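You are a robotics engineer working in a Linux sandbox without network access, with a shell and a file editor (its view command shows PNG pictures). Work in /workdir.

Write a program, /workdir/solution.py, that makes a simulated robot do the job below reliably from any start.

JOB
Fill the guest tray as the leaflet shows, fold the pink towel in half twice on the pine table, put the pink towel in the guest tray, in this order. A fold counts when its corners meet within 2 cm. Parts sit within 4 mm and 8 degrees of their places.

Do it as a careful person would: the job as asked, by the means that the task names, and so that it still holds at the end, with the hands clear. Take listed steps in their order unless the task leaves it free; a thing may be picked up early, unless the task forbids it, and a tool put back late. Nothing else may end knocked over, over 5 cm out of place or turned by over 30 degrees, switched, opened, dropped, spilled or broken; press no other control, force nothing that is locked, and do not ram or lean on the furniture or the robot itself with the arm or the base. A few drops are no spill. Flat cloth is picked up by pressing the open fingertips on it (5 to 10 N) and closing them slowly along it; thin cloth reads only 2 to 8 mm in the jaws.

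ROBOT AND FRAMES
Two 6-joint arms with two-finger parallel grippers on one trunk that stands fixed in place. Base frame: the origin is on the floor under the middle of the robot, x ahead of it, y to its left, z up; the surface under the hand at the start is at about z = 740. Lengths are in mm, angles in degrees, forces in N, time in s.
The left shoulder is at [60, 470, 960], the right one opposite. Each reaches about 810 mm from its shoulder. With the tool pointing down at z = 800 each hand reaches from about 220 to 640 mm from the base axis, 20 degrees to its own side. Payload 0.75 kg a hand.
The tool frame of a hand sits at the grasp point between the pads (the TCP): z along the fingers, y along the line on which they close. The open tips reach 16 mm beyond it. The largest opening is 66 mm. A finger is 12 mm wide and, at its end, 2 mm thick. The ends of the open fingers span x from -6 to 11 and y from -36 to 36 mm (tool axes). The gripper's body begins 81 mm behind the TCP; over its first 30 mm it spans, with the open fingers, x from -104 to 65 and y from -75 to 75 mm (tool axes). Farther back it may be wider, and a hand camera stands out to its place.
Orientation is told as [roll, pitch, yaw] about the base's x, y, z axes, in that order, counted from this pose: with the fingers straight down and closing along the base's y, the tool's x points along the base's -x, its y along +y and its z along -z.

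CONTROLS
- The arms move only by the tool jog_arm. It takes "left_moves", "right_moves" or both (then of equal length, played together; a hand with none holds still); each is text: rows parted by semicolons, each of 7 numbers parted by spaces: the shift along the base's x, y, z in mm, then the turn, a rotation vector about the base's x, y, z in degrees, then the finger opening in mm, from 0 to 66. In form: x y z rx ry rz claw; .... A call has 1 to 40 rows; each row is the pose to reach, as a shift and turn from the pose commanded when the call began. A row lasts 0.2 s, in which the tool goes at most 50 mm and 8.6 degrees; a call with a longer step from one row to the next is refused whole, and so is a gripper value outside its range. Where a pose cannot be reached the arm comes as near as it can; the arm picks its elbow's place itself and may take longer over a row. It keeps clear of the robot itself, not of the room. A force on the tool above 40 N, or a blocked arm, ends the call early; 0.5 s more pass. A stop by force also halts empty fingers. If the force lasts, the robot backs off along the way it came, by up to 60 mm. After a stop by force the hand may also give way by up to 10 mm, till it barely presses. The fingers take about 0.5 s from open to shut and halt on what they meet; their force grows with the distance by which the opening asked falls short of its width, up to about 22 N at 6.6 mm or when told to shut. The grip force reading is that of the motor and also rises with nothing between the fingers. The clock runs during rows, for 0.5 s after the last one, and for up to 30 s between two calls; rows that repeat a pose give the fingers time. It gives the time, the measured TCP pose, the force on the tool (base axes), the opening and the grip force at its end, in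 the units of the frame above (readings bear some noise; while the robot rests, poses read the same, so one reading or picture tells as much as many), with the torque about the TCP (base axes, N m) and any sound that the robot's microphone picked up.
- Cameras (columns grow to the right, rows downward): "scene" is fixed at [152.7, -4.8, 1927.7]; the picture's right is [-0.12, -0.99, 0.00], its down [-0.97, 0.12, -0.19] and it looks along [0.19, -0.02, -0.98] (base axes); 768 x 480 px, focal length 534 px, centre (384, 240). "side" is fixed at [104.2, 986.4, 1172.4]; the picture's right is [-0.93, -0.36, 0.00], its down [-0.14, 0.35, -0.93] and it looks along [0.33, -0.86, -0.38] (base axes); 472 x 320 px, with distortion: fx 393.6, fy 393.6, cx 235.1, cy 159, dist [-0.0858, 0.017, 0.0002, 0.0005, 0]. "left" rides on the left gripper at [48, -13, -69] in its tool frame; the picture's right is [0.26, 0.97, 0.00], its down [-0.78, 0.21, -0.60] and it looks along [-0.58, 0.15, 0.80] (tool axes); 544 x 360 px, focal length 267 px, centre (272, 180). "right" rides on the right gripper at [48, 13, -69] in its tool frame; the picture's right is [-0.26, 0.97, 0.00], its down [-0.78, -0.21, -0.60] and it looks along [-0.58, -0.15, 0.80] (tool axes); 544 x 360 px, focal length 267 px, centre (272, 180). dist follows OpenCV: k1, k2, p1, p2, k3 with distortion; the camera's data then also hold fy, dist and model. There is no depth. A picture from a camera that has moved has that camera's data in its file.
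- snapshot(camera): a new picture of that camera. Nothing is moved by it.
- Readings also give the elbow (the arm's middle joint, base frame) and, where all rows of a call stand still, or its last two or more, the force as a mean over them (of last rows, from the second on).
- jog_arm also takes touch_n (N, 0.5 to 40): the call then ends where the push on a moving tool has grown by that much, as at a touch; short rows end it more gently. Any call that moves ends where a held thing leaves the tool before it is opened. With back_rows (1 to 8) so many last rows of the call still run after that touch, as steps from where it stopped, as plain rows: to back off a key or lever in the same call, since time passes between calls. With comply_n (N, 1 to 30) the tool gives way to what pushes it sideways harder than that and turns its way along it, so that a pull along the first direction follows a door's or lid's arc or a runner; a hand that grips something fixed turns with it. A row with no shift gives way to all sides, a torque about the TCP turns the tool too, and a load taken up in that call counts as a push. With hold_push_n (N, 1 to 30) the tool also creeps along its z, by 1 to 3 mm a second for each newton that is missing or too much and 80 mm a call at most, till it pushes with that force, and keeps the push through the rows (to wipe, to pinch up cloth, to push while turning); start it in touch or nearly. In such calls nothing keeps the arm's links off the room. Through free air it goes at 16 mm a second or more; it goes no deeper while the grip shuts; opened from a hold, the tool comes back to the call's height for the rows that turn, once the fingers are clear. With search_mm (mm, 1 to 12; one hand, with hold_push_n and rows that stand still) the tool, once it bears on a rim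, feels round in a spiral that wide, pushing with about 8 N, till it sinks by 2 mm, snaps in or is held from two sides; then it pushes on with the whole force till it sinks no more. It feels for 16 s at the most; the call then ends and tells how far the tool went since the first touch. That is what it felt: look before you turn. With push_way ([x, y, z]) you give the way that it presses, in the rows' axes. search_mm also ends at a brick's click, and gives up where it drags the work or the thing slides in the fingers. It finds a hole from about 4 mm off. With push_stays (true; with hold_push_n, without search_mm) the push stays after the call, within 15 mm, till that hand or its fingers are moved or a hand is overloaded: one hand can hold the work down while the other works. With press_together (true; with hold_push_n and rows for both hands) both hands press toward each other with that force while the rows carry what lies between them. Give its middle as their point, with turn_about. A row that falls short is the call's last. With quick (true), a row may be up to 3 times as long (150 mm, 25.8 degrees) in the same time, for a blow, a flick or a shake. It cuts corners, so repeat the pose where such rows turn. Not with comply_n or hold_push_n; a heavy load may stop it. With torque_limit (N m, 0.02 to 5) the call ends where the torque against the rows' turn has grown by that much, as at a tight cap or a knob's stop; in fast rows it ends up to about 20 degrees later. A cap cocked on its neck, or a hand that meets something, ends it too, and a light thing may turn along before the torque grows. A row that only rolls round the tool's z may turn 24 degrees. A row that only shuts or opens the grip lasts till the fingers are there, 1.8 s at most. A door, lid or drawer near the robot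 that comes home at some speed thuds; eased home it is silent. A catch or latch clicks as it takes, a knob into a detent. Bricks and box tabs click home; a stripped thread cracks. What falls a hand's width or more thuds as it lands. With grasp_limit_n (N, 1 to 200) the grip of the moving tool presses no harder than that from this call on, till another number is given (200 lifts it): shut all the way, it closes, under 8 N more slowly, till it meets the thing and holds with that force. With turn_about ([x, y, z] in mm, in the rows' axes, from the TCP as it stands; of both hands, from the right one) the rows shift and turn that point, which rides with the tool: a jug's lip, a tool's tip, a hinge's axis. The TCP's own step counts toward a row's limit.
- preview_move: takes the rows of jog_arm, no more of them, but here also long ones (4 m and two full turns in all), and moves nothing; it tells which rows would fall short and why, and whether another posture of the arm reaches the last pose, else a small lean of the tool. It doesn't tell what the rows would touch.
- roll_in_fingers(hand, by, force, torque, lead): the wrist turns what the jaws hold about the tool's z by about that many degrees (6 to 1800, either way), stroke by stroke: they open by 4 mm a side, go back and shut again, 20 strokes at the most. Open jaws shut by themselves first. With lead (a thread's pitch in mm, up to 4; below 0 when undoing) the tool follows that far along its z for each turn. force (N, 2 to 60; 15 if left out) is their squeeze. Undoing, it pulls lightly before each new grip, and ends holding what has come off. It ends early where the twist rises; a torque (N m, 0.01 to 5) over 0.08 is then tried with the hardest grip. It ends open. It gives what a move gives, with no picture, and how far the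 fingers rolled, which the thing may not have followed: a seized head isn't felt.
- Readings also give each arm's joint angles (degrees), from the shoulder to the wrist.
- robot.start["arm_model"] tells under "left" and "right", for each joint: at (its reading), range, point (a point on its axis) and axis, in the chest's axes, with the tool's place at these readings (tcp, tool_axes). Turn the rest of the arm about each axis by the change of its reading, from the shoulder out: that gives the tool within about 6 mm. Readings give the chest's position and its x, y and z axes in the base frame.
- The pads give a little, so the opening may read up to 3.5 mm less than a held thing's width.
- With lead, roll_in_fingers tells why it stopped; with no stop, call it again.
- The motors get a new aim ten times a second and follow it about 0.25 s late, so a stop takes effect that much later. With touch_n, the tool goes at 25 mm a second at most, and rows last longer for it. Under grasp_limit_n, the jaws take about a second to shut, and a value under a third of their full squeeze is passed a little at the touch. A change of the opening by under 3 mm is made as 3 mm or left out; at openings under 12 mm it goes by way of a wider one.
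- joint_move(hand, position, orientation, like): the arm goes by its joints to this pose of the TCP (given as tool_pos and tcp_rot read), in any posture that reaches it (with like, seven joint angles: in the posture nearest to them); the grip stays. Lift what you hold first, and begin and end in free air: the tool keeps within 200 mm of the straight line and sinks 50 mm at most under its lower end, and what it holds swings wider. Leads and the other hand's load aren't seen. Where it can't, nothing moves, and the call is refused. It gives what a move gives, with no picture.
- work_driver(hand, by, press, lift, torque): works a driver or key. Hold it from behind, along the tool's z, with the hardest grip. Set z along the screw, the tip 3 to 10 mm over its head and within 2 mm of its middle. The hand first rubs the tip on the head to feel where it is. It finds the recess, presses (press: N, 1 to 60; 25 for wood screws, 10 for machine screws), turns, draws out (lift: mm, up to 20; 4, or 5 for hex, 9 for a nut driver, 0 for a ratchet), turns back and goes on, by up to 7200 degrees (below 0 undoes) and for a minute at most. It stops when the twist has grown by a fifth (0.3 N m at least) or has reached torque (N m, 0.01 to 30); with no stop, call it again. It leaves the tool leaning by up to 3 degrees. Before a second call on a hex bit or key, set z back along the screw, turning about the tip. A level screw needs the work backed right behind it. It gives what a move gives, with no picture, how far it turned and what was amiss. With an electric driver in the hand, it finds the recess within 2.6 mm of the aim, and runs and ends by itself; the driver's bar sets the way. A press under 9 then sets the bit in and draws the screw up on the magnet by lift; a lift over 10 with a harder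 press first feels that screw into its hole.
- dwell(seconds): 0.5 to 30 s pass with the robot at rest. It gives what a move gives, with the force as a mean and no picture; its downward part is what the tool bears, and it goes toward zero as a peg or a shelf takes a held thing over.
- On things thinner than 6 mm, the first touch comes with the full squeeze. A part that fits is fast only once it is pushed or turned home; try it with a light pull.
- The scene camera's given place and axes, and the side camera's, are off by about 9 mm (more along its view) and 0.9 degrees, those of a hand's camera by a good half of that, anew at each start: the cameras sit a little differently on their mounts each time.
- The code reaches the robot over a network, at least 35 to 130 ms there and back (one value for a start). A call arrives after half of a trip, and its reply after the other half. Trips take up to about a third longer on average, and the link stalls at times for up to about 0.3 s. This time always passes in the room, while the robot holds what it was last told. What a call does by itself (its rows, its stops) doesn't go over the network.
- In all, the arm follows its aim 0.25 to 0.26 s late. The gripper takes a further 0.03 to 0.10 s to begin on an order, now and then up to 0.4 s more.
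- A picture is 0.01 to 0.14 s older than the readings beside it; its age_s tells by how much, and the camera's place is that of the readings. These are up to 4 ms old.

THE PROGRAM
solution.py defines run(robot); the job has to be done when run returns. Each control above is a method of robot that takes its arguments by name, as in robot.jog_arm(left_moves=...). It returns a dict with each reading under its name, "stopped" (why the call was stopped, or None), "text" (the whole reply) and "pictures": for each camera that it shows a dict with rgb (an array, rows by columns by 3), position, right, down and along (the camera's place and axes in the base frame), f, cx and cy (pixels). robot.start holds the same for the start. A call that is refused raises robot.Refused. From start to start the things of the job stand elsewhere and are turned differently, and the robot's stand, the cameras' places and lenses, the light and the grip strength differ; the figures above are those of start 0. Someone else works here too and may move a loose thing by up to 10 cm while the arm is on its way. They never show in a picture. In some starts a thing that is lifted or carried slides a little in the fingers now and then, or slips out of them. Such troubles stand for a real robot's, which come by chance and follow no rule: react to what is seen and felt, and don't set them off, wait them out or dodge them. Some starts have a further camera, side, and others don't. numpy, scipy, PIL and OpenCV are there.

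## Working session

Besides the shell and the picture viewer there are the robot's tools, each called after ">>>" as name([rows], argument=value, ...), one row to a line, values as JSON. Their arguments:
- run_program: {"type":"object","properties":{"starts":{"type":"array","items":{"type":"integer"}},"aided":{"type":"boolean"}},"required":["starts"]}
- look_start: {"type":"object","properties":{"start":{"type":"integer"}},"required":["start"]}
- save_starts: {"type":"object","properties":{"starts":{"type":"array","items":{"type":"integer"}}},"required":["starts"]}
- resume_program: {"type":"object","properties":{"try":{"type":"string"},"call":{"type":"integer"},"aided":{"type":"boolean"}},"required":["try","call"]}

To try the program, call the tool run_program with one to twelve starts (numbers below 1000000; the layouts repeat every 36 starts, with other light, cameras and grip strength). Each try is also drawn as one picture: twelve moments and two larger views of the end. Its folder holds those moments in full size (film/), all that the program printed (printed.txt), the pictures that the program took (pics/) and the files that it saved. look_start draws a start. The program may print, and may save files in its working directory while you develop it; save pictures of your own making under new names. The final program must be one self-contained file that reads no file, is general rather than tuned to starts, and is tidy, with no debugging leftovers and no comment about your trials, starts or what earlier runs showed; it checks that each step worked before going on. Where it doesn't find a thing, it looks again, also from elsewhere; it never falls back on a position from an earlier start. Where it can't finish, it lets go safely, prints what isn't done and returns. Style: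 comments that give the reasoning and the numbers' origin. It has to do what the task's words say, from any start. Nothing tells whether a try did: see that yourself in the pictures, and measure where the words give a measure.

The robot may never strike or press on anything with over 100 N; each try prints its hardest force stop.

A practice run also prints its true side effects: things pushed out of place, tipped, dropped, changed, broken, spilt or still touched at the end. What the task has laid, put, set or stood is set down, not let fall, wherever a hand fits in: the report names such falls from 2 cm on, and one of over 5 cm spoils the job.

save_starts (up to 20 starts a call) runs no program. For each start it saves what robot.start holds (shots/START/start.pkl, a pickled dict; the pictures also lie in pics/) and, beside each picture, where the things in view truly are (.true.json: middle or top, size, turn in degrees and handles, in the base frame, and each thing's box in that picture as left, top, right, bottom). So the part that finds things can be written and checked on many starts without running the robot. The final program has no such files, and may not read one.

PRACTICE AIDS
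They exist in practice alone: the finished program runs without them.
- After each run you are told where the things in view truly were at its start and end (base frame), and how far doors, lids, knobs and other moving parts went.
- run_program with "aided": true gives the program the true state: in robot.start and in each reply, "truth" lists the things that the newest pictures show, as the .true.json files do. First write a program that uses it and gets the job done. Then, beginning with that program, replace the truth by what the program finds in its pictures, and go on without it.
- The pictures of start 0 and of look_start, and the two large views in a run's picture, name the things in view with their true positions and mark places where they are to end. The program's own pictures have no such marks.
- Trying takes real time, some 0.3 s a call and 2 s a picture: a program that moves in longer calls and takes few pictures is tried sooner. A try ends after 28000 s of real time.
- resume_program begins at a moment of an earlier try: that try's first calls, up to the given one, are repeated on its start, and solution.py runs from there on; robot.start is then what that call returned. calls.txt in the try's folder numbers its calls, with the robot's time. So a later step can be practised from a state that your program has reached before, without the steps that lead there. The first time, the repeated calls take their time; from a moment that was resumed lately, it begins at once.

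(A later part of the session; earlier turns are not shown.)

```bash
cd /workdir; cat src/60_cloth.py; cat src/80_run.py
```

```text
# --------------------------------------------------------------------------
# The towel in pictures
# --------------------------------------------------------------------------

LENGTH, WIDTH, LAYER = 432.0, 272.0, 6.0     # of the towel, measured lying flat
DIAGONAL = np.hypot(LENGTH, WIDTH)
AHEAD, LEFT = np.eye(3)[:2]


def level(v):
    return unit(np.asarray(v) * [1, 1, 0])


class Corner:
    """A corner of cloth that lies so thick, and the ways that its two edges run."""

    def __init__(self, place, edges, thickness):
        self.place, self.edges, self.thickness = place, np.array(edges), thickness

    @property
    def inward(self):
        return unit(self.edges.sum(0))

    def beside(self, edge, distance):
        """The point so far along one of its edges, and the way into the cloth there."""
        along, other = self.edges[edge], self.edges[1 - edge]
        return self.place + distance * along, unit(other - along * (along @ other))

    def edge_offsets(self, view, points, outward, reach):
        """How far outside each point the pink ends, and whether that is clear to see."""
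        line = np.arange(-reach - 6, reach + 6.1, 0.5)
        # An edge shows its foot to an eye outside it, and else its top.
        height = 1 if (view.pose()[0] - self.place) @ outward > 0 else self.thickness
        uv = view.project(points[:, None] + line[:, None] * outward + height * UP)
        pink = sample(view.likeness("pink"), uv)
        # The thin shadow along an edge is as dark as the robot, but not as wide.
        thin = 5 if view.hand else 2
        robot = grown(~grown(~grown(view.likeness("robot"), 1), thin), thin)
        bare = (1 - pink) * (sample(np.float32(robot), uv) < 0.5)
        pink, bare = (ndimage.uniform_filter1d(v * view.within(uv, 0), 10) for v in (pink, bare))
        fall = pink[:, :-10] * bare[:, 10:]
        weight = np.maximum(fall - 0.7 * fall.max(1, keepdims=True), 1e-9)
        return weight @ line[5:-5] / weight.sum(1), fall.max(1) > 0.4

    def fit(self, view, reach, lengths=(90, 90)):
        """Fit a line to so much of each edge, and move to where they cross. A curled
        tip is thus taken as if it lay flat. Returns how many edges were found."""
        lines, count = [], 0
        for edge, other, length in zip(self.edges, self.edges[::-1], lengths):
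            outward = unit(edge * (edge @ other) - other)
            along = np.arange(10, length + 1, 2.0)
            offsets, found = self.edge_offsets(view, self.place + along[:, None] * edge, outward, reach)
            terms, line = np.stack([np.ones(len(along)), along], 1), np.zeros(2)
            if found.sum() >= 8:
                line[0] = np.median(offsets[found])
                for noise in (6, 4, 2, 1.5, 1.5):
                    weights = found / (1 + ((offsets - terms @ line) / noise) ** 2)
                    # A short piece tells little of the slope, so that is drawn toward the old one.
                    line = np.linalg.solve(terms.T @ (weights[:, None] * terms) + np.diag([0, 400]), terms.T @ (weights * offsets))
                good = (found & (np.abs(offsets - terms @ line) < 2.5)).sum() >= max(8, 0.6 * found.sum())
                line, count = line * good, count + good
            lines.append((self.place + line[0] * outward, unit(edge + line[1] * outward)))
        (a, u), (b, v) = lines
        self.place, self.edges = a + u * np.cross(b - a, v)[2] / np.cross(u, v)[2], np.array([u, v])
        return count


class Shape:
    """The towel's outline in a picture of the scene camera, as points on the table."""

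    def __init__(self, view):
        self.view = view
        pink = np.uint8(cv2.resize(view.likeness("pink"), None, fx=3, fy=3) > 0.5)
        pink = cv2.morphologyEx(pink, cv2.MORPH_OPEN, np.ones((7, 7)))
        outlines = [view.hit((contour[:, 0] - 1) / 3, TABLE_Z + LAYER / 2) * [1, 1, 0] + TABLE_Z * UP
                    for contour in cv2.findContours(pink, cv2.RETR_EXTERNAL, cv2.CHAIN_APPROX_NONE)[0]]
        areas = [cv2.contourArea(np.float32(points[:, :2])) * (150 < points[:, 0].mean() < 950) for points in outlines]
        if max(areas, default=0) < 4000:
            raise Failed("the towel is not to be seen")
        self.outline, self.area = outlines[np.argmax(areas)], max(areas)

    def tip(self, way):
        """The outline's farthest point in a direction, and the way into the cloth from there."""
        reach = self.outline @ way
        k = reach.argmax()
        points = np.roll(self.outline, -k, axis=0)
        beyond = np.nonzero(np.linalg.norm(points - points[0], axis=1) > 45)[0]
        chord = level(points[beyond[0]] - points[beyond[-1]])
        inward = np.cross(UP, chord)
        inward *= -np.sign(inward @ way)
        near = np.vstack([points[:beyond[0]], points[beyond[-1]:]])
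        depth = near @ inward
        return near[depth < depth.min() + 3].mean(0), inward

    def seam(self, start, way):
        """How plainly the edge of one layer on another runs on from here, about that way."""
        shade, plainest = np.log(self.view.planes[1]), 0.0
        for turn in range(-20, 21, 2):
            line = start + 1.5 * LAYER * UP + np.arange(16, 86, 2)[:, None, None] * (rot_z(turn) @ way)
            profile = np.median(sample(shade, self.view.project(line + np.arange(-12, 13)[:, None] * (rot_z(turn + 90) @ way))), axis=0)
            plainest = max(plainest, np.abs(profile[4:-4] - (profile[:-8] + profile[8:]) / 2).max())
        return plainest

    def uppermost(self, apexes):
        """Of two overlapping triangles, the upper one's edge runs on from the notch
        between their apexes. Returns the keys of those that may be on top."""
        ends = np.array(list(apexes.values()))
        i, j = sorted(np.linalg.norm(self.outline - end, axis=1).argmin() for end in ends)
        arc = self.outline[i:j + 1] if j - i < len(self.outline) / 2 else np.vstack([self.outline[j:], self.outline[:i]])
        depths = np.abs(np.cross(arc - ends[0], unit(ends[1] - ends[0]))[:, 2])
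        if not 100 < norm(ends[1] - ends[0]) < 300 or depths.max() < 10:
            return list(apexes)
        notch = arc[depths.argmax()]
        log('  seams',[round(1000*self.seam(notch, unit(notch - a))) for a in apexes.values()])
        return [max(apexes, key=lambda key: self.seam(notch, unit(notch - apexes[key])))]

    def has(self, corner, reach=30):
        """Fit a corner that is known to within `reach`, and tell whether the cloth fills it."""
        corner.fit(self.view, reach)
        fitted = corner.fit(self.view, 12) == 2 and abs(corner.edges[0] @ corner.edges[1]) < 0.4
        # Blur and curl round a corner off by up to 10 mm; a dog-ear takes more.
        corner.gap = np.linalg.norm(self.outline - corner.place, axis=1).min()
        return fitted and np.linalg.norm(self.outline - corner.place, axis=1).min() < 13

    def hides(self, corner):
        """Whether an arm is in the way of seeing this corner."""
        around = corner.place + np.array([15 * toward(angle) for angle in range(0, 360, 30)])
        return sample(self.view.likeness("robot"), self.view.project(around)).mean() > 0.25

    def corners(self, thickness):
        """The corners of the rectangle round it, each fitted to its own edges: near right,
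        far right, far left and near left. One that the cloth does not fill is None."""
        box = cv2.boxPoints(cv2.minAreaRect(np.float32(self.outline[:, :2])))
        box = np.array([at_height(p, TABLE_Z) for p in sorted(box, key=lambda p: heading(p - box.mean(0)))])
        corners = [Corner(box[k], [unit(box[j] - box[k]) for j in (k - 1, (k + 1) % 4)], thickness) for k in range(4)]
        return [corner if self.has(corner) else None for corner in corners]


# --------------------------------------------------------------------------
# The job
# --------------------------------------------------------------------------

def run(robot):
    table = Table(robot)
    filler, folder = Filler(table), Folder(table)
    nothing = "the tray is not filled, and the towel is neither folded nor in the tray"
    # The last step only looks, unless the towel has disturbed a part.
    for step, worker, undone in ((table.survey, filler, nothing), (filler.fill, filler, nothing),
                                 (folder.work, folder, "the towel does not lie folded in the tray"),
                                 (filler.fill, filler, "a part has left its place in the tray")):
        try:
            step()
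        except Failed as failure:
            with contextlib.suppress(Failed):
                worker.recover()
                table.park()
            print("Not done: %s (%s)." % (undone, failure))
            return
    print("Done: the tray is filled, and the folded towel lies in it.")
```

```bash
cd /workdir; cat src/10_motion.py
```

```text
import contextlib
import copy
import itertools

import cv2
import numpy as np
from scipy import ndimage, optimize
from scipy.spatial import ConvexHull
from scipy.spatial.transform import Rotation

TABLE_Z = 740.0
UP = np.array([0.0, 0.0, 1.0])


class Failed(Exception):
    """A step that did not work out; the message says which."""


# --------------------------------------------------------------------------
# Geometry and kinematics
# --------------------------------------------------------------------------

DOWN = np.diag([-1.0, 1.0, -1.0])    # tool axes at roll = pitch = yaw = 0
# Link sizes, read off robot.start["arm_model"].
UPPER_ARM = np.array([60.0, 0.0, 300.0])
FOREARM = 300.0
WRIST_TO_TCP = 199.7
TIP = 16.0                           # the fingertips reach this far past the TCP
OPEN = 66.0


def unit(v):
    v = np.asarray(v, float)
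    return v / (np.linalg.norm(v, axis=-1, keepdims=True) + 1e-12)


def norm(v):
    return float(np.linalg.norm(v))


def wrap(angle, period=360.0):
    return (angle + period / 2) % period - period / 2


def heading(v):
    return float(np.degrees(np.arctan2(v[1], v[0])))


def toward(angle):
    a = np.radians(angle)
    return np.array([np.cos(a), np.sin(a), 0.0])


def at_height(p, z):
    return np.array([p[0], p[1], z], float)


def rot_z(angle):
    c, s = np.cos(np.radians(angle)), np.sin(np.radians(angle))
    return np.array([[c, -s, 0], [s, c, 0], [0, 0, 1]])


def rot_y(angle):
    c, s = np.cos(np.radians(angle)), np.sin(np.radians(angle))
    return np.array([[c, 0, s], [0, 1, 0], [-s, 0, c]])


def rot_vec(v):
    return cv2.Rodrigues(np.radians(np.asarray(v, float)))[0]


def turn_between(a, b):
    """Rotation vector in degrees, base axes, that takes axes a to axes b."""
    return Rotation.from_matrix(b @ a.T).as_rotvec(degrees=True)


def tool_axes(yaw, tilt=0.0, spin=0.0):
    """Fingers lean by tilt toward the heading yaw. Without spin they close
    level, across that heading, and the hand's camera looks along it."""
    return rot_z(yaw) @ rot_y(-tilt) @ rot_z(spin) @ DOWN


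class Hand:
    """One arm: its kinematics, what has been learnt about its errors, and
    its latest readings."""

    def __init__(self, name, start):
        self.name = name
        self.side = 1 if name == "left" else -1
        self.shoulder = (np.array(start["arm_model"][name]["point"][1])
                         + start["chest position"])
        self.zero = np.zeros(6)          # true joint angles minus read ones
        self.shift = np.zeros(3)         # the shoulder's true place minus the told one
        self.lag_bias = np.zeros((2, 6))
        self.forward = np.ones(6, int)   # the way that each joint last went
        self.extra = np.zeros(6)         # the lag that lag_band did not foresee, last time in free air
        self.opening = OPEN              # as commanded
        self.read(start)
        self.command = self.q            # the joint angles of the commanded pose
        self.in_step = False             # whether that is known exactly

    def read(self, reply):
        axes = Rotation.from_euler("xyz", reply[self.name + "_tcp_rot"], degrees=True).as_matrix() @ DOWN
        rough = np.delete(reply[self.name + "_joint angles"], 2)
        # The tool's pose is told more finely than the joints, except with the arm straight.
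        fine = self.joints(reply[self.name + "_tool_pos"] + self.shift, axes, rough)
        self.q = fine if fine is not None and np.abs(fine - rough).max() < 1 else rough
        self.width = reply[self.name + "_width"]
        self.force = np.array(reply[self.name + "_contact_force"])

    def chain(self, q):
        """Elbow, wrist, TCP and tool axes at the joint angles q."""
        axes = rot_z(-self.side * q[0]) @ rot_y(q[1])
        elbow = self.shoulder + axes @ UPPER_ARM
        axes = axes @ rot_y(q[2])
        wrist = elbow + FOREARM * axes[:, 2]
        axes = axes @ rot_z(-self.side * q[3]) @ rot_y(q[4]) @ rot_z(-self.side * q[5])
        return elbow, wrist, wrist + WRIST_TO_TCP * axes[:, 2], axes

    def tool(self, q):
        return self.chain(q)[2:]

    def joints(self, p, axes, like=None):
        """Joint angles for a tool pose, elbow up, or None beyond the reach."""
        w = np.asarray(p) - WRIST_TO_TCP * axes[:, 2] - self.shoulder
        d, upper = norm(w), norm(UPPER_ARM)
        if not 60 < d < upper + FOREARM:
            return None
        aim = np.degrees(np.arctan2(norm(w[:2]), w[2]))
        lift = aim - np.degrees(np.arccos((upper ** 2 + d * d - FOREARM ** 2) / (2 * upper * d))
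                                + np.arctan2(UPPER_ARM[0], UPPER_ARM[2]))
        fore = aim + np.degrees(np.arccos((FOREARM ** 2 + d * d - upper ** 2) / (2 * FOREARM * d)))
        m = (rot_z(heading(w)) @ rot_y(fore)).T @ axes
        roll, pitch = heading(m[:, 2]), np.degrees(np.arccos(np.clip(m[2, 2], -1, 1)))
        spin = heading(((rot_z(roll) @ rot_y(pitch)).T @ m)[:, 0])
        s = -self.side
        q = np.array([s * heading(w), lift, fore - lift, s * roll, pitch, s * spin])
        if like is not None and abs(wrap(q[3] - like[3])) > 90:
            q[3:] = wrap(q[3] + 180), -q[4], wrap(q[5] + 180)    # the mirrored wrist
        return q

    def can_reach(self, p, axes):
        """Within the joint ranges of arm_model by a margin, and off the
        straight elbow and straight wrist, where small moves need large turns."""
        q = self.joints(p, axes)
        if q is None:
            return False
        q = q - self.zero
        return bool(-45 < q[1] < 66 and 42 < q[2] < 160 and abs(q[3]) < 100
                    and 10 < q[4] < 120 and abs(q[5]) < 168)

    def can_pass(self, p, axes):
        """Whether rows may lead through this pose. Near a straight wrist the arm would flip over."""
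        q = self.joints(p, axes)
        return q is None or bool(q[2] < 165 and abs(q[3]) < 110 and q[4] > 9)

    def leaned(self, p, axes):
        """These tool axes, leant away from the shoulder no more than it takes
        to bring p within reach. The wrist then comes up to 200 mm nearer."""
        outward = unit(np.asarray(p) - self.shoulder)
        pivot = unit(np.cross(axes[:, 2], outward))
        for angle in np.arange(0, np.degrees(np.arccos(np.clip(axes[:, 2] @ outward, -1, 1))) + 1):
            leant = rot_vec(angle * pivot) @ axes
            q = self.joints(p, leant)
            if q is not None and q[1] - self.zero[1] < 67.5 and q[2] > 39:
                return leant
        raise Failed("the %s hand cannot reach %s" % (self.name, np.round(p)))

    def pose(self):
        """Where the TCP truly is, and the tool's axes."""
        return self.tool(self.q + self.zero)

    @property
    def place(self):
        return self.pose()[0]

    @property
    def axes(self):
        return self.pose()[1]

    def bearing(self, p):
        return heading(np.asarray(p)[:2] - self.shoulder[:2])

    def between(self, a, b, t):
        """A fraction t of the way from pose a to pose b. The tool turns the
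        way round that keeps the wrist off its stop, which lies straight back."""
        first, last = (wrap(heading(axes[:, 1]) - 90 - self.bearing(p)) + self.bearing(p) for p, axes in (a[:2], b[:2]))
        rest = turn_between(rot_z(last - first) @ a[1], b[1])
        return a[0] + t * (b[0] - a[0]), rot_vec(t * rest) @ rot_z(t * (last - first)) @ a[1]

    def lag_band(self, q):
        """Command minus angle at which each joint slides backward (row 0) and
        forward (row 1). Measured by stepping the joints to and fro; the
        shoulder's share grows with the lever of the arm's weight."""
        elbow, wrist = self.chain(q)[:2]
        lever = norm((elbow - self.shoulder)[:2]) + norm((wrist - self.shoulder)[:2])
        return self.lag_bias + [[-0.17, -0.5 - 0.0033 * lever, -0.6, -0.17, -0.33, -0.12],
                                [0.17, 0.3 - 0.00103 * lever, 0.18, 0.17, 0.02, 0.2]]


def blend(a, b, t):
    """The pose a fraction t of the straight way from pose a to pose b."""
    return a[0] + t * (np.asarray(b[0]) - a[0]), rot_vec(t * turn_between(a[1], b[1])) @ a[1]


def rows_needed(a, b, step, turn=7.0):
    return max(1, int(np.ceil(max(norm(np.asarray(b[0]) - a[0]) / step, norm(turn_between(a[1], b[1])) / turn))))


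class Rig:
    """Moves the hands through true poses and takes pictures."""

    def __init__(self, robot):
        self.robot = robot
        self.left, self.right = Hand("left", robot.start), Hand("right", robot.start)
        self.hands = (self.left, self.right)
        self.stopped, self.short = None, False

    def order(self, control, **arguments):
        try:
            reply = control(**arguments)
        except self.robot.Refused as refusal:
            raise Failed(str(refusal)) from None
        for hand in self.hands:
            hand.read(reply)
        self.stopped = reply["stopped"]
        self.short = "hand out of reach" in reply["text"]    # which ends the call for both hands
        self.time = reply["time"]

    def jump(self, hand, p, axes):
        """Go by the joints to a pose in free air. Unlike the rows, this order
        is absolute, so afterwards the commanded pose is known exactly."""
        command = hand.joints(p, hand.leaned(p, axes)) - hand.zero
        p, axes = hand.tool(command)
        angles = Rotation.from_matrix(axes @ DOWN).as_euler("xyz", degrees=True)
        self.order(self.robot.joint_move, hand=hand.name, position=(p - hand.shift).tolist(),
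                   orientation=angles.tolist(), like=np.insert(command, 2, 0).tolist())
        hand.command, hand.in_step, hand.extra = command, not self.stopped, np.zeros(6)

    def play(self, paths, free=True, **options):
        """Run each hand through its list of poses, one pose a row; a third
        entry in a pose sets the opening. Every joint is commanded ahead of
        its aim by the lag at which it begins to slide, since the dead band
        would otherwise cost up to 25 mm at the tool. `free` says that nothing
        is touched, so that the lag at the end can be learnt from."""
        commands, ends, each = {}, {}, np.arange(6)
        for hand, path in paths.items():
            q, last = hand.q, hand.place
            commands[hand] = [(*hand.tool(hand.command), hand.opening)]
            for pose in path:
                aim = hand.joints(pose[0], hand.leaned(pose[0], pose[1]), q + hand.zero) - hand.zero
                # Turning back costs more in accuracy than a quarter of a degree is worth.
                goes = np.abs(aim - q) > np.where((aim > q) == hand.forward, 0.1, 0.25)
                hand.forward, q = np.where(goes, aim > q, hand.forward), np.where(goes, aim, q)
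                hand.extra, last = hand.extra * np.exp(-norm(pose[0] - last) / 200), pose[0]
                command = aim + hand.lag_band(aim)[hand.forward, each] + hand.extra
                commands[hand].append((*hand.tool(command), pose[2] if len(pose) > 2 else commands[hand][-1][2]))
            ends[hand] = (command, np.abs(aim - hand.q) > 1)
        self.send(commands, options)
        for hand, (command, moved) in ends.items():
            hand.command = command
            if self.stopped:
                # The command was cut short and has been set to where the tool is.
                hand.command, hand.in_step = hand.q, False
            elif self.short or options.get("hold_push_n"):
                # The robot has changed the command, to keep clear of itself or to keep up the push.
                hand.command, hand.in_step = hand.q + hand.lag_band(hand.q)[hand.forward, each], False
            elif free:
                unforeseen = command - hand.q - hand.lag_band(hand.q)[hand.forward, each]
                if hand.in_step:
                    learnt = 0.2 * moved * np.clip(unforeseen, -0.6, 0.6)
                    hand.lag_bias[hand.forward, each] += learnt
                else:    # most likely the command was not what it was taken for
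                    learnt = 0.7 * moved * unforeseen
                    hand.command = command - learnt
                hand.extra = np.clip(unforeseen - learnt, -1.5, 1.5)

    def send(self, commands, options):
        """Send lists of commanded poses, each beginning with the present one."""
        fine = {hand: poses[:1] for hand, poses in commands.items()}
        stretch = 3 if options.get("quick") else 1
        for k in range(1, len(next(iter(commands.values())))):
            # A row may go 50 mm and 8.6 degrees at most.
            n = max(rows_needed(c[k - 1], c[k], 49 * stretch, 8.4 * stretch) for c in commands.values())
            for hand, c in commands.items():
                fine[hand] += [(*blend(c[k - 1], c[k], i / n), c[k][2]) for i in range(1, n + 1)]
        for first in range(0, len(next(iter(fine.values()))) - 1, 40):
            rows = {}
            for hand, poses in fine.items():
                p0, axes0, _ = poses[first]
                part = poses[first + 1:first + 41]
                rows[hand.name + "_moves"] = "; ".join(
                    " ".join("%.3f" % v for v in (*(p - p0), *turn_between(axes0, axes), opening))
                    for p, axes, opening in part)
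                hand.opening = part[-1][2]
            self.order(self.robot.jog_arm, **rows, **options)
            if self.stopped:
                return

    def move(self, goals, step=35.0, free=True, **options):
        """Move in straight lines through each hand's list of poses, the hands
        in step, by about `step` mm a row, easing into the last pose."""
        paths = {hand: [] for hand in goals}
        last = {hand: hand.pose() for hand in goals}
        legs = len(next(iter(goals.values())))
        for k in range(legs):
            n = max(rows_needed(last[hand], poses[k], step) for hand, poses in goals.items())
            parts = np.arange(1, n + 1) / n
            if k == legs - 1 and max(norm(poses[k][0] - last[hand][0]) for hand, poses in goals.items()) > 12 * n:
                parts = np.insert(parts, n - 1, 1 - 0.3 / n)
            for hand, poses in goals.items():
                paths[hand] += [blend(last[hand], poses[k], t) + tuple(poses[k][2:]) for t in parts]
                last[hand] = poses[k]
        self.play(paths, free, **options)

    def expect(self, goals):
        """Make sure that the last move ran to its end and got there."""
        if self.stopped:
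            raise Failed(self.stopped)
        for hand, pose in goals.items():
            if norm(hand.place - pose[0]) > 25:
                raise Failed("the %s hand fell short of its aim" % hand.name)

    def approach(self, hand, pose):
        """Come down onto a pose from 16 mm above and a little aside, so that
        the shoulder's joints and the elbow all arrive in a definite direction."""
        wrist = pose[0] - WRIST_TO_TCP * pose[1][:, 2] - hand.shoulder
        aside = rot_z(heading(wrist)) @ [4.5 if wrist[2] > 0 else -4.5, 4, 0]
        self.play({hand: [(pose[0] + height * UP + share * aside, pose[1])
                          for height, share in ((14, 1), (16, 1), (9, 0.5), (3, 0), (0, 0))]})

    def settle(self, hand, pose, within=1.0, tries=3):
        """Approach a pose again until the hand is no further off than `within`,
        or twice that in height; returns how far off it is. A joint that turns back
        for a small step misses by up to 5 mm, but the same approach repeats to 0.7 mm."""
        for left in range(tries, -1, -1):
            off = norm((hand.place - pose[0]) * [1, 1, 0.5])
            if off <= within or not left:
                return off
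            self.approach(hand, pose)

    def grip(self, openings, rows=1, relax=False, **options):
        """Change the openings evenly over some rows. The arms keep their push or,
        to relax, give it up. The gripper leaves out steps of under 3 mm."""
        commands, ends = {}, {}
        for hand, opening in openings.items():
            ends[hand] = hand.q + hand.lag_band(hand.q).mean(0) if relax else hand.command
            first = np.clip(hand.width if opening > hand.opening else hand.opening, 0, OPEN)
            commands[hand] = [(*hand.tool(hand.command), hand.opening)] + [(*hand.tool(ends[hand]), hand.opening)] * relax
            commands[hand] += [(*hand.tool(ends[hand]), w) for w in np.linspace(first, opening, rows + 1)[1:]]
        self.send(commands, options)
        for hand, command in ends.items():
            hand.command, hand.in_step = (hand.q, False) if self.stopped else (command, hand.in_step)
```

```bash
cd /workdir; cat dev/sc2.py; cat dev/exp26.py; cat dev/exp25.py; cat dev/hooks.py dev/show.py dev/main.py; cat dev/st.py
```

```text
i_=lambda v:np.int32(np.round(v)).tolist()
ORDER=[]
def stack():
    c=corners_()
    if not ORDER: ORDER.extend(np.argsort(c[:,2]))
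    c=c[ORDER]; return '%s %s max %.0f'%(i_(c[0]-[0,0,740]),i_(c[1:]-c[0]),np.linalg.norm((c[:,None]-c)[...,:2],axis=2).max())
def packet_corner(F,H,axes):
    T=F.table; shape=Shape(T.overview()); c=shape.corners(24)[0]
    if c is None:
        p=corners_(); c=Corner(at_height([p[:,0].min()-3,p[:,1].min()-3],740),[LEFT,AHEAD],24)
    F.mishaps=1
    try: F.inspect({H:(c,axes)})
    except Failed: pass
    return c
def outer(edge,inward,axes0,e,h,lean,w):
    a=rot_vec(lean*np.cross(inward,UP))@axes0
    return (*over(edge+(e+abs(a[:,1]@inward)*w/2)*inward,a,h,w),w)
def turn1(F,stages,aside=55,back=None):
    T,rig=F.table,F.rig; H,L=rig.right,rig.left
    c=packet_corner(F,H,tool_axes(0,20)); edge,inward=c.beside(1,aside)
    log('TRIAL',stages,stack(),'corner',i_(c.place))
    a=F.plan(H,Stance(edge+50*inward,inward,(15,),height=14),Stance(edge+25*inward,inward,(20,),opening=OPEN))[0]
    a0=rot_vec(-15*np.cross(inward,UP))@a
    first=outer(edge,inward,a0,*stages[0][0])
    T.travel({H:(*raised(first,45),first[2]),L:(*T.look_pose(L,c.place+25*inward+15*UP,tool_axes(-42,27),210),OPEN)},20); rig.approach(H,raised(first,3))
    rig.play({H:[first]*5},False,hold_push_n=3,push_way=[0,0,-1]); dz=H.place[2]-first[0][2]; log('  table',dz)
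    rig.jump(H,*raised(first,20)); rig.approach(H,raised(first,dz+1))
    def where():
        s=np.sign(H.axes[:,1]@inward); p=tips(H)-s*H.axes[:,1]*H.width/2-edge
        return 'outer e %.0f h %.0f w %.1f'%(p@inward,p[2]-dz-3,H.width)
    for st in stages[1:]:
        rig.play({H:[outer(edge,inward,a0,e,h+dz,l,w) for e,h,l,w in st]},False); film(T,'left'); log('  ',st[-1],where(),stack())
    return edge,inward,a0,dz
TURN=((6,0,24,60),(9,11,20,56),(14,22,15,50),(21,29,15,42),(28,32,15,32),(33,32,15,22),(37,32,15,12),(39,32,15,4),(39,32,15,0))
def turn2(F,prof=TURN,aside=55,off=0,back=None,watch=True,true=True):
    T,rig=F.table,F.rig; H,L=rig.right,rig.left
    c=packet_corner(F,H,tool_axes(0,20)); edge,inward=c.beside(1,aside); stack()
    d=(corners_()[ORDER[0]]-edge)@inward; edge=edge+((d-3)*true+off)*inward
    log('TRIAL',prof[-1],'aside',aside,'off',off,stack(),'L1 at %.0f'%d)
    a=F.plan(H,Stance(edge+40*inward,inward,(15,),height=30),Stance(edge+25*inward,inward,(22,),opening=OPEN))[0]
    a0=rot_vec(-15*np.cross(inward,UP))@a
    first=outer(edge,inward,a0,-14,0,22,66)
    T.travel({H:(*raised(first,45),first[2]),**({L:(*T.look_pose(L,c.place+25*inward+15*UP,tool_axes(-42,27),210),OPEN)} if watch else {})},20); rig.approach(H,raised(first,3))
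    rig.play({H:[first]*5},False,hold_push_n=3,push_way=[0,0,-1]); dz=H.place[2]-first[0][2]
    rig.jump(H,*raised(first,20)); rig.approach(H,raised(first,dz+1))
    P=lambda edge,rows:[outer(edge,inward,a0,e,h+dz,l,w) for e,h,l,w in rows]
    cam=('left',) if watch else ('scene',)
    rig.play({H:P(edge,((-4,-1,23,63),)+prof[:4])},False); film(T,*cam)
    rig.play({H:P(edge,prof[4:]+prof[-1:])},False); film(T,*cam); log('  closed dz %.1f'%dz,H.width,stack())
    start=tips(H); e,h=prof[-1][:2]; spot=at_height(edge+e*inward,740); spot[1]=6+e; spot[0]=375
    F.haul({H:[over(start+30*inward,a,120),over(start+100*inward,a,235),over(spot+165*inward,a,245)]},20)
    rig.robot.dwell(seconds=1); film(T,'right'); log('  hang',H.width,stack())
    rig.play({H:[over(spot+al*inward,a,z+h-17) for al,z in ((120,180),(75,135),(45,100),(25,75))]},False,quick=True)
    F.haul({H:[over(spot+al*inward,a,z) for al,z in ((5,h+20),(0,h))]},20); film(T,*cam); log('  laid',H.width,stack())
    edge=spot-e*inward
    rig.play({H:P(edge,back or prof[-3:1:-1])},False); film(T,*cam); log('  opened',stack())
    rig.move({H:[(H.place-18*inward+6*UP,H.axes),(H.place-30*inward+60*UP,H.axes)]},12,free=False); film(T,*cam); log('  end',stack())
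FOLD=((-4,0,24,63),(8,0,24,58),(16,3,22,50),(22,10,18,44),(29,16,15,36),(36,20,15,28),(42,22,15,20),(46,22,15,12),(48,22,15,4),(48,22,15,0))
def fold_edge(F,aside):
    T=F.table; shape=Shape(T.overview()); box=cv2.boxPoints(cv2.minAreaRect(np.float32(shape.outline[:,:2]))); box=np.array([at_height(p,740) for p in box]); box=box[np.argsort(box[:,1])]
    near,far=sorted(box[2:],key=lambda p:p[0]); inward=level(box[:2].mean(0)-box[2:].mean(0))
    c=Corner(near,[level(far-near),inward],16); F.mishaps=1
    try: F.inspect({T.rig.left:(c,tool_axes(0,10))})
    except Failed: pass
    return c.beside(0,aside)
def turn3(F,prof=FOLD,aside=55,off=0,quick=True):
    T,rig=F.table,F.rig; H=rig.left
    edge,inward=fold_edge(F,aside); edge=edge+off*inward
    log('TRIAL',prof[-1],'aside',aside,'off',off,stack(),'edge',i_(edge))
    a=F.plan(H,Stance(edge+40*inward,inward,(15,),height=20),Stance(edge+25*inward,inward,(24,),opening=OPEN))[0]
    a0=rot_vec(-15*np.cross(inward,UP))@a
    first=outer(edge,inward,a0,-12,0,28,66)
    T.travel({H:(*raised(first,45),first[2])},20); rig.approach(H,raised(first,3))
    rig.play({H:[first]*5},False,hold_push_n=3,push_way=[0,0,-1]); dz=H.place[2]-first[0][2]
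    rig.jump(H,*raised(first,20)); rig.approach(H,raised(first,dz+1))
    P=lambda edge,rows:[outer(edge,inward,a0,e,h+dz,l,w) for e,h,l,w in rows]
    rig.play({H:P(edge,prof+prof[-1:])},False); film(T,'left'); log('  closed dz %.1f'%dz,H.width,stack())
    start=tips(H); e,h=prof[-1][:2]; spot=at_height(edge+e*inward,740); spot[1]=215-e
    F.haul({H:[over(start+30*inward,a,120),over(start+100*inward,a,235),over(spot+165*inward,a,245)]},20)
    rig.robot.dwell(seconds=1); film(T,'left'); log('  hang',H.width,stack())
    rig.play({H:[over(spot+al*inward,a,z+h-17) for al,z in ((120,180),(75,135),(45,100),(25,75))]},False,quick=True)
    F.haul({H:[over(spot+al*inward,a,z) for al,z in ((5,h+20),(0,h))]},20); log('  laid',H.width)
    edge=spot-e*inward
    rig.play({H:P(edge,prof[-3:2:-1])},False)
    rig.move({H:[(H.place-18*inward+8*UP,H.axes),(H.place-30*inward+60*UP,H.axes)]},12,free=False); film(T,'left'); log('  end',stack())
@guarded
def run(robot):
    F=restore(robot,'/workdir/runs/047_start29/ck_packet.pkl'); T=F.table; T.side=False; log('RESUMED 0')
    for k in (dict(),dict(aside=40)): turn3(F,**k)
@guarded
def run(robot):
    F=restore(robot,'/workdir/runs/047_start29/ck_packet.pkl'); T=F.table; T.side=False; log('RESUMED 0')
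    for k in (dict(),dict(),dict(off=6)): turn2(F,**k)

# ---- dev hooks
import pickle, time, traceback, os
np.set_printoptions(linewidth=200,suppress=True,precision=1)
_log=open(os.environ.get('LOGFILE','log.txt'),'w')
def log(*a): print(*a,file=_log,flush=True)
def truth(r,name='pink towel'):
    for t in r.get('truth',[]):
        if t['name']==name and 'top' not in t: return t
class _Rec(list):
    f=None
    def append(s,e):
        if 'LOGFILE' not in os.environ:
            s.f=s.f or open('log.pkl','wb'); pickle.dump(e,s.f); s.f.flush()
        list.append(s,None)
REC=_Rec(); TRUTH={}; CALLS=[]
class Recorder:
    def __init__(s,robot): s.r=robot; s.start=robot.start; s.Refused=robot.Refused; CALLS.append(('start',{},robot.start))
    def __getattr__(s,n):
        def f(**k):
            r=getattr(s.r,n)(**k); CALLS.append((n,k,{a:b for a,b in r.items() if a!='pictures'}))
            for t in r.get('truth') or []:
                if 'top' not in t: TRUTH[t['name']]=t
            if r.get('stopped'): log('STOP',r['stopped'])
            return r
        return f
def _rec_look(self,name):
    r=self.rig.robot.snapshot(camera=name); h=self.cameras[name].holder
    REC.append(dict(cam=name,pic=r['pictures'][name],q=h and h.q.copy(),width=h and h.width,truth=r.get('truth'),time=getattr(self.rig,'time',0)))
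    log('LOOK',len(REC)-1,name,'t=%.1f'%getattr(self.rig,'time',0),'call',len(CALLS)-1)
    return self.take_in(name,r['pictures'][name])
World.look=_rec_look
def err(t):
    T=TRUTH.get(t.name)
    if T is None or t.local is None: return ''
    p,A=t.pose(); c=p+A[:,2]*t.solid[:,2].max()/2
    return 'err %s%s tilt %.1f/%s'%(c-T['centre'],' yaw %.1f'%wrap(t.yaw-T['yaw']-90,180) if 'soap' in t.name or 'tray' in t.name else '',np.degrees(np.arccos(min(1,A[2,2]))),T.get('tilt'))
_fit=World.fit; ONFIT=[]
def _log_fit(self,view,thing,*a,**k):
    self.last=None; ok=_fit(self,view,thing,*a,**k); L=self.last
    if L: log('   fit',thing.name,ok,'%d/%d/%d chi %.1f sd %.2f'%(L['good'].sum(),L['shown'].sum(),len(L['good']),L['chi'],L['misfit'][L['good']].std() if L['good'].any() else 9),err(thing) if ok else '')
    for f in ONFIT: f(self,view,thing,ok,L)
    return ok
World.fit=_log_fit
def guarded(main):
    def run(robot):
        try: main(Recorder(robot))
        except Failed as e: print('FAILED',e); log('FAILED',e)
        except Exception as e: log(traceback.format_exc()); print('CRASH',repr(e)[:200])
        finally:
            if 'LOGFILE' not in os.environ: pickle.dump(CALLS,open('calls.pkl','wb'))
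    return run
# checkpoints for resume_program
class _P(pickle.Pickler):
    def persistent_id(s,o):
        if isinstance(o,Recorder): return ('robot','')
        if isinstance(o,type) and globals().get(o.__name__) is o and o.__module__==Table.__module__: return ('class',o.__name__)
class _U(pickle.Unpickler):
    def persistent_load(s,p): return s.robot if p[0]=='robot' else globals()[p[1]]
BASE=[0]
def checkpoint(name,obj):
    n=BASE[0]+len(CALLS)-1; log('CHECKPOINT',name,'call',n,'t',obj.rig.time)
    if 'LOGFILE' not in os.environ:
        with open('ck_%s.pkl'%name,'wb') as f: _P(f).dump((n,obj))
def restore(robot,path):
    u=_U(open(path,'rb')); u.robot=robot; n,obj=u.load(); BASE[0]=n; return obj
def film(T,*cams):
    for c in cams:
        if c=='side' and not getattr(T,'side',True): continue
        try: r=T.rig.robot.snapshot(camera=c)
        except T.rig.robot.Refused: T.side=False; continue
        h=T.world.cameras[c].holder if c!='side' else None
        REC.append(dict(cam=c,pic=r['pictures'][c],q=h and h.q.copy(),width=h and h.width,truth=r.get('truth'),time=T.rig.time))
    t=TRUTH.get('pink towel'); L,R=T.rig.hands
    log('FILM',len(REC)-1,'t%.0f'%T.rig.time,t and (np.int32(t['own_corners']).tolist(),t['lies_open']),'L',L.place.round(),L.width,'R',R.place.round(),R.width)
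    return t and np.array(t['own_corners'])
def corners_(): return np.array(TRUTH['pink towel']['own_corners']) if 'pink towel' in TRUTH else None
def cerr(corner):
    c=corners_()
    if c is None: return ''
    d=corner.place-c; d=d[np.linalg.norm(d[:,:2],axis=1)<35]
    return 'err %s'%np.int32(d.round()).tolist()
def show(T,n):
    if 'pink towel' in TRUTH and not n.startswith(('STEP','strung','tri')): film(T,'scene')
    c=corners_(); t=''
    if c is not None:
        D=np.linalg.norm((c[:,None]-c)[...,:2],axis=2); o=np.argsort(c[:,2]+1e3*(c[:,1]>c[:,1].min()+120)); c=c[o]
        t='open %.2f '%TRUTH['pink towel']['lies_open']
        if D.max()<70: t+='stack %s %s max %.0f'%(np.int32(c[0]).tolist(),np.int32(c[1:]-c[0]).tolist(),D.max())
        elif np.sort(D,1)[:,1].max()<60: t+='pairs %s %s'%(np.int32(c[1]-c[0]).tolist(),np.int32(c[3]-c[2]).tolist())
        else: t+=str(np.int32(c).tolist())
    log(n,'t%.0f'%T.rig.time,t,[h.width for h in T.rig.hands])
LIMIT=1250
_step=Folder.step
def _lim(self,shape):
    if self.rig.time>LIMIT and self.folds==0 and shape.area<0.7*LENGTH*WIDTH: raise RuntimeError('time')
    _step(self,shape)
Folder.step=_lim
@guarded
def run(robot):
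    T=Table(robot); T.side='side' in robot.start['pictures']
    T.survey(); F=Filler(T); F.fill(); checkpoint('filled',T); log('FILLED',T.rig.time)
    Folder(T).work(); show(T,'DONE'); F.fill(); print('done',T.rig.time)
# st.py RUN: corners through the (last) stow, in layer order: (across outward, along inward, up) from the mean of L3, L4... see code
import sys,re,glob,pickle,numpy as np
for d in sorted(glob.glob('/workdir/runs/%s_start*'%sys.argv[1]),key=lambda d:int(d.split('start')[1])):
    L=open(d+'/log.txt').read().split('\n'); C=pickle.load(open(d+'/calls.pkl','rb'))
    sc=[i for i,l in enumerate(L) if l.startswith('scooped')]
    if not sc: continue
    i=max(k for k,l in enumerate(L[:sc[-1]]) if l.startswith('STEP folds 2')); call=[int(l.split()[-1]) for l in L[:i] if l.startswith('LOOK')][-1]
    tr=lambda r:next((np.array(t['own_corners']) for t in r.get('truth') or [] if t['name']=='pink towel'),None)
    c0=tr(C[call][2]); o=np.argsort(c0[:,2])
    f=lambda c,rot:''.join('(%d,%d,%d)'%((v[1],v[0],v[2]) if rot else (-v[0],v[1],v[2])) for v in c[o][1:]-c[o][0])
    out=''
    for k,l in enumerate(L[i:],i):
        if l.startswith('  inspect') and 'err' in l: out+=' i%s'%(eval(l.split('err')[1]) or [[0,0,0]])[int(np.argmax([e[2] for e in eval(l.split('err')[1])] or [0]))][:2]
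        if l.startswith('  closed'): out+=' '+l.split(']')[-1]
        if l.startswith(('scooped','hanging','laid')):
            c=np.array(eval(re.search(r'\((\[\[.*?\]\])',L[k-1])[1])); out+='\n    %s w%s %s'%(l[:4],l.split(',')[-1][:-1],f(c,l[0]!='s'))
    c=np.array(eval(re.search(r'\((\[\[.*?\]\])',[l for l in L if l.startswith('FILM')][-1])[1]))
    print(d.split('start')[1],f(c0,0),out.replace('\n    ',' | '),'| end',f(c,1))
```

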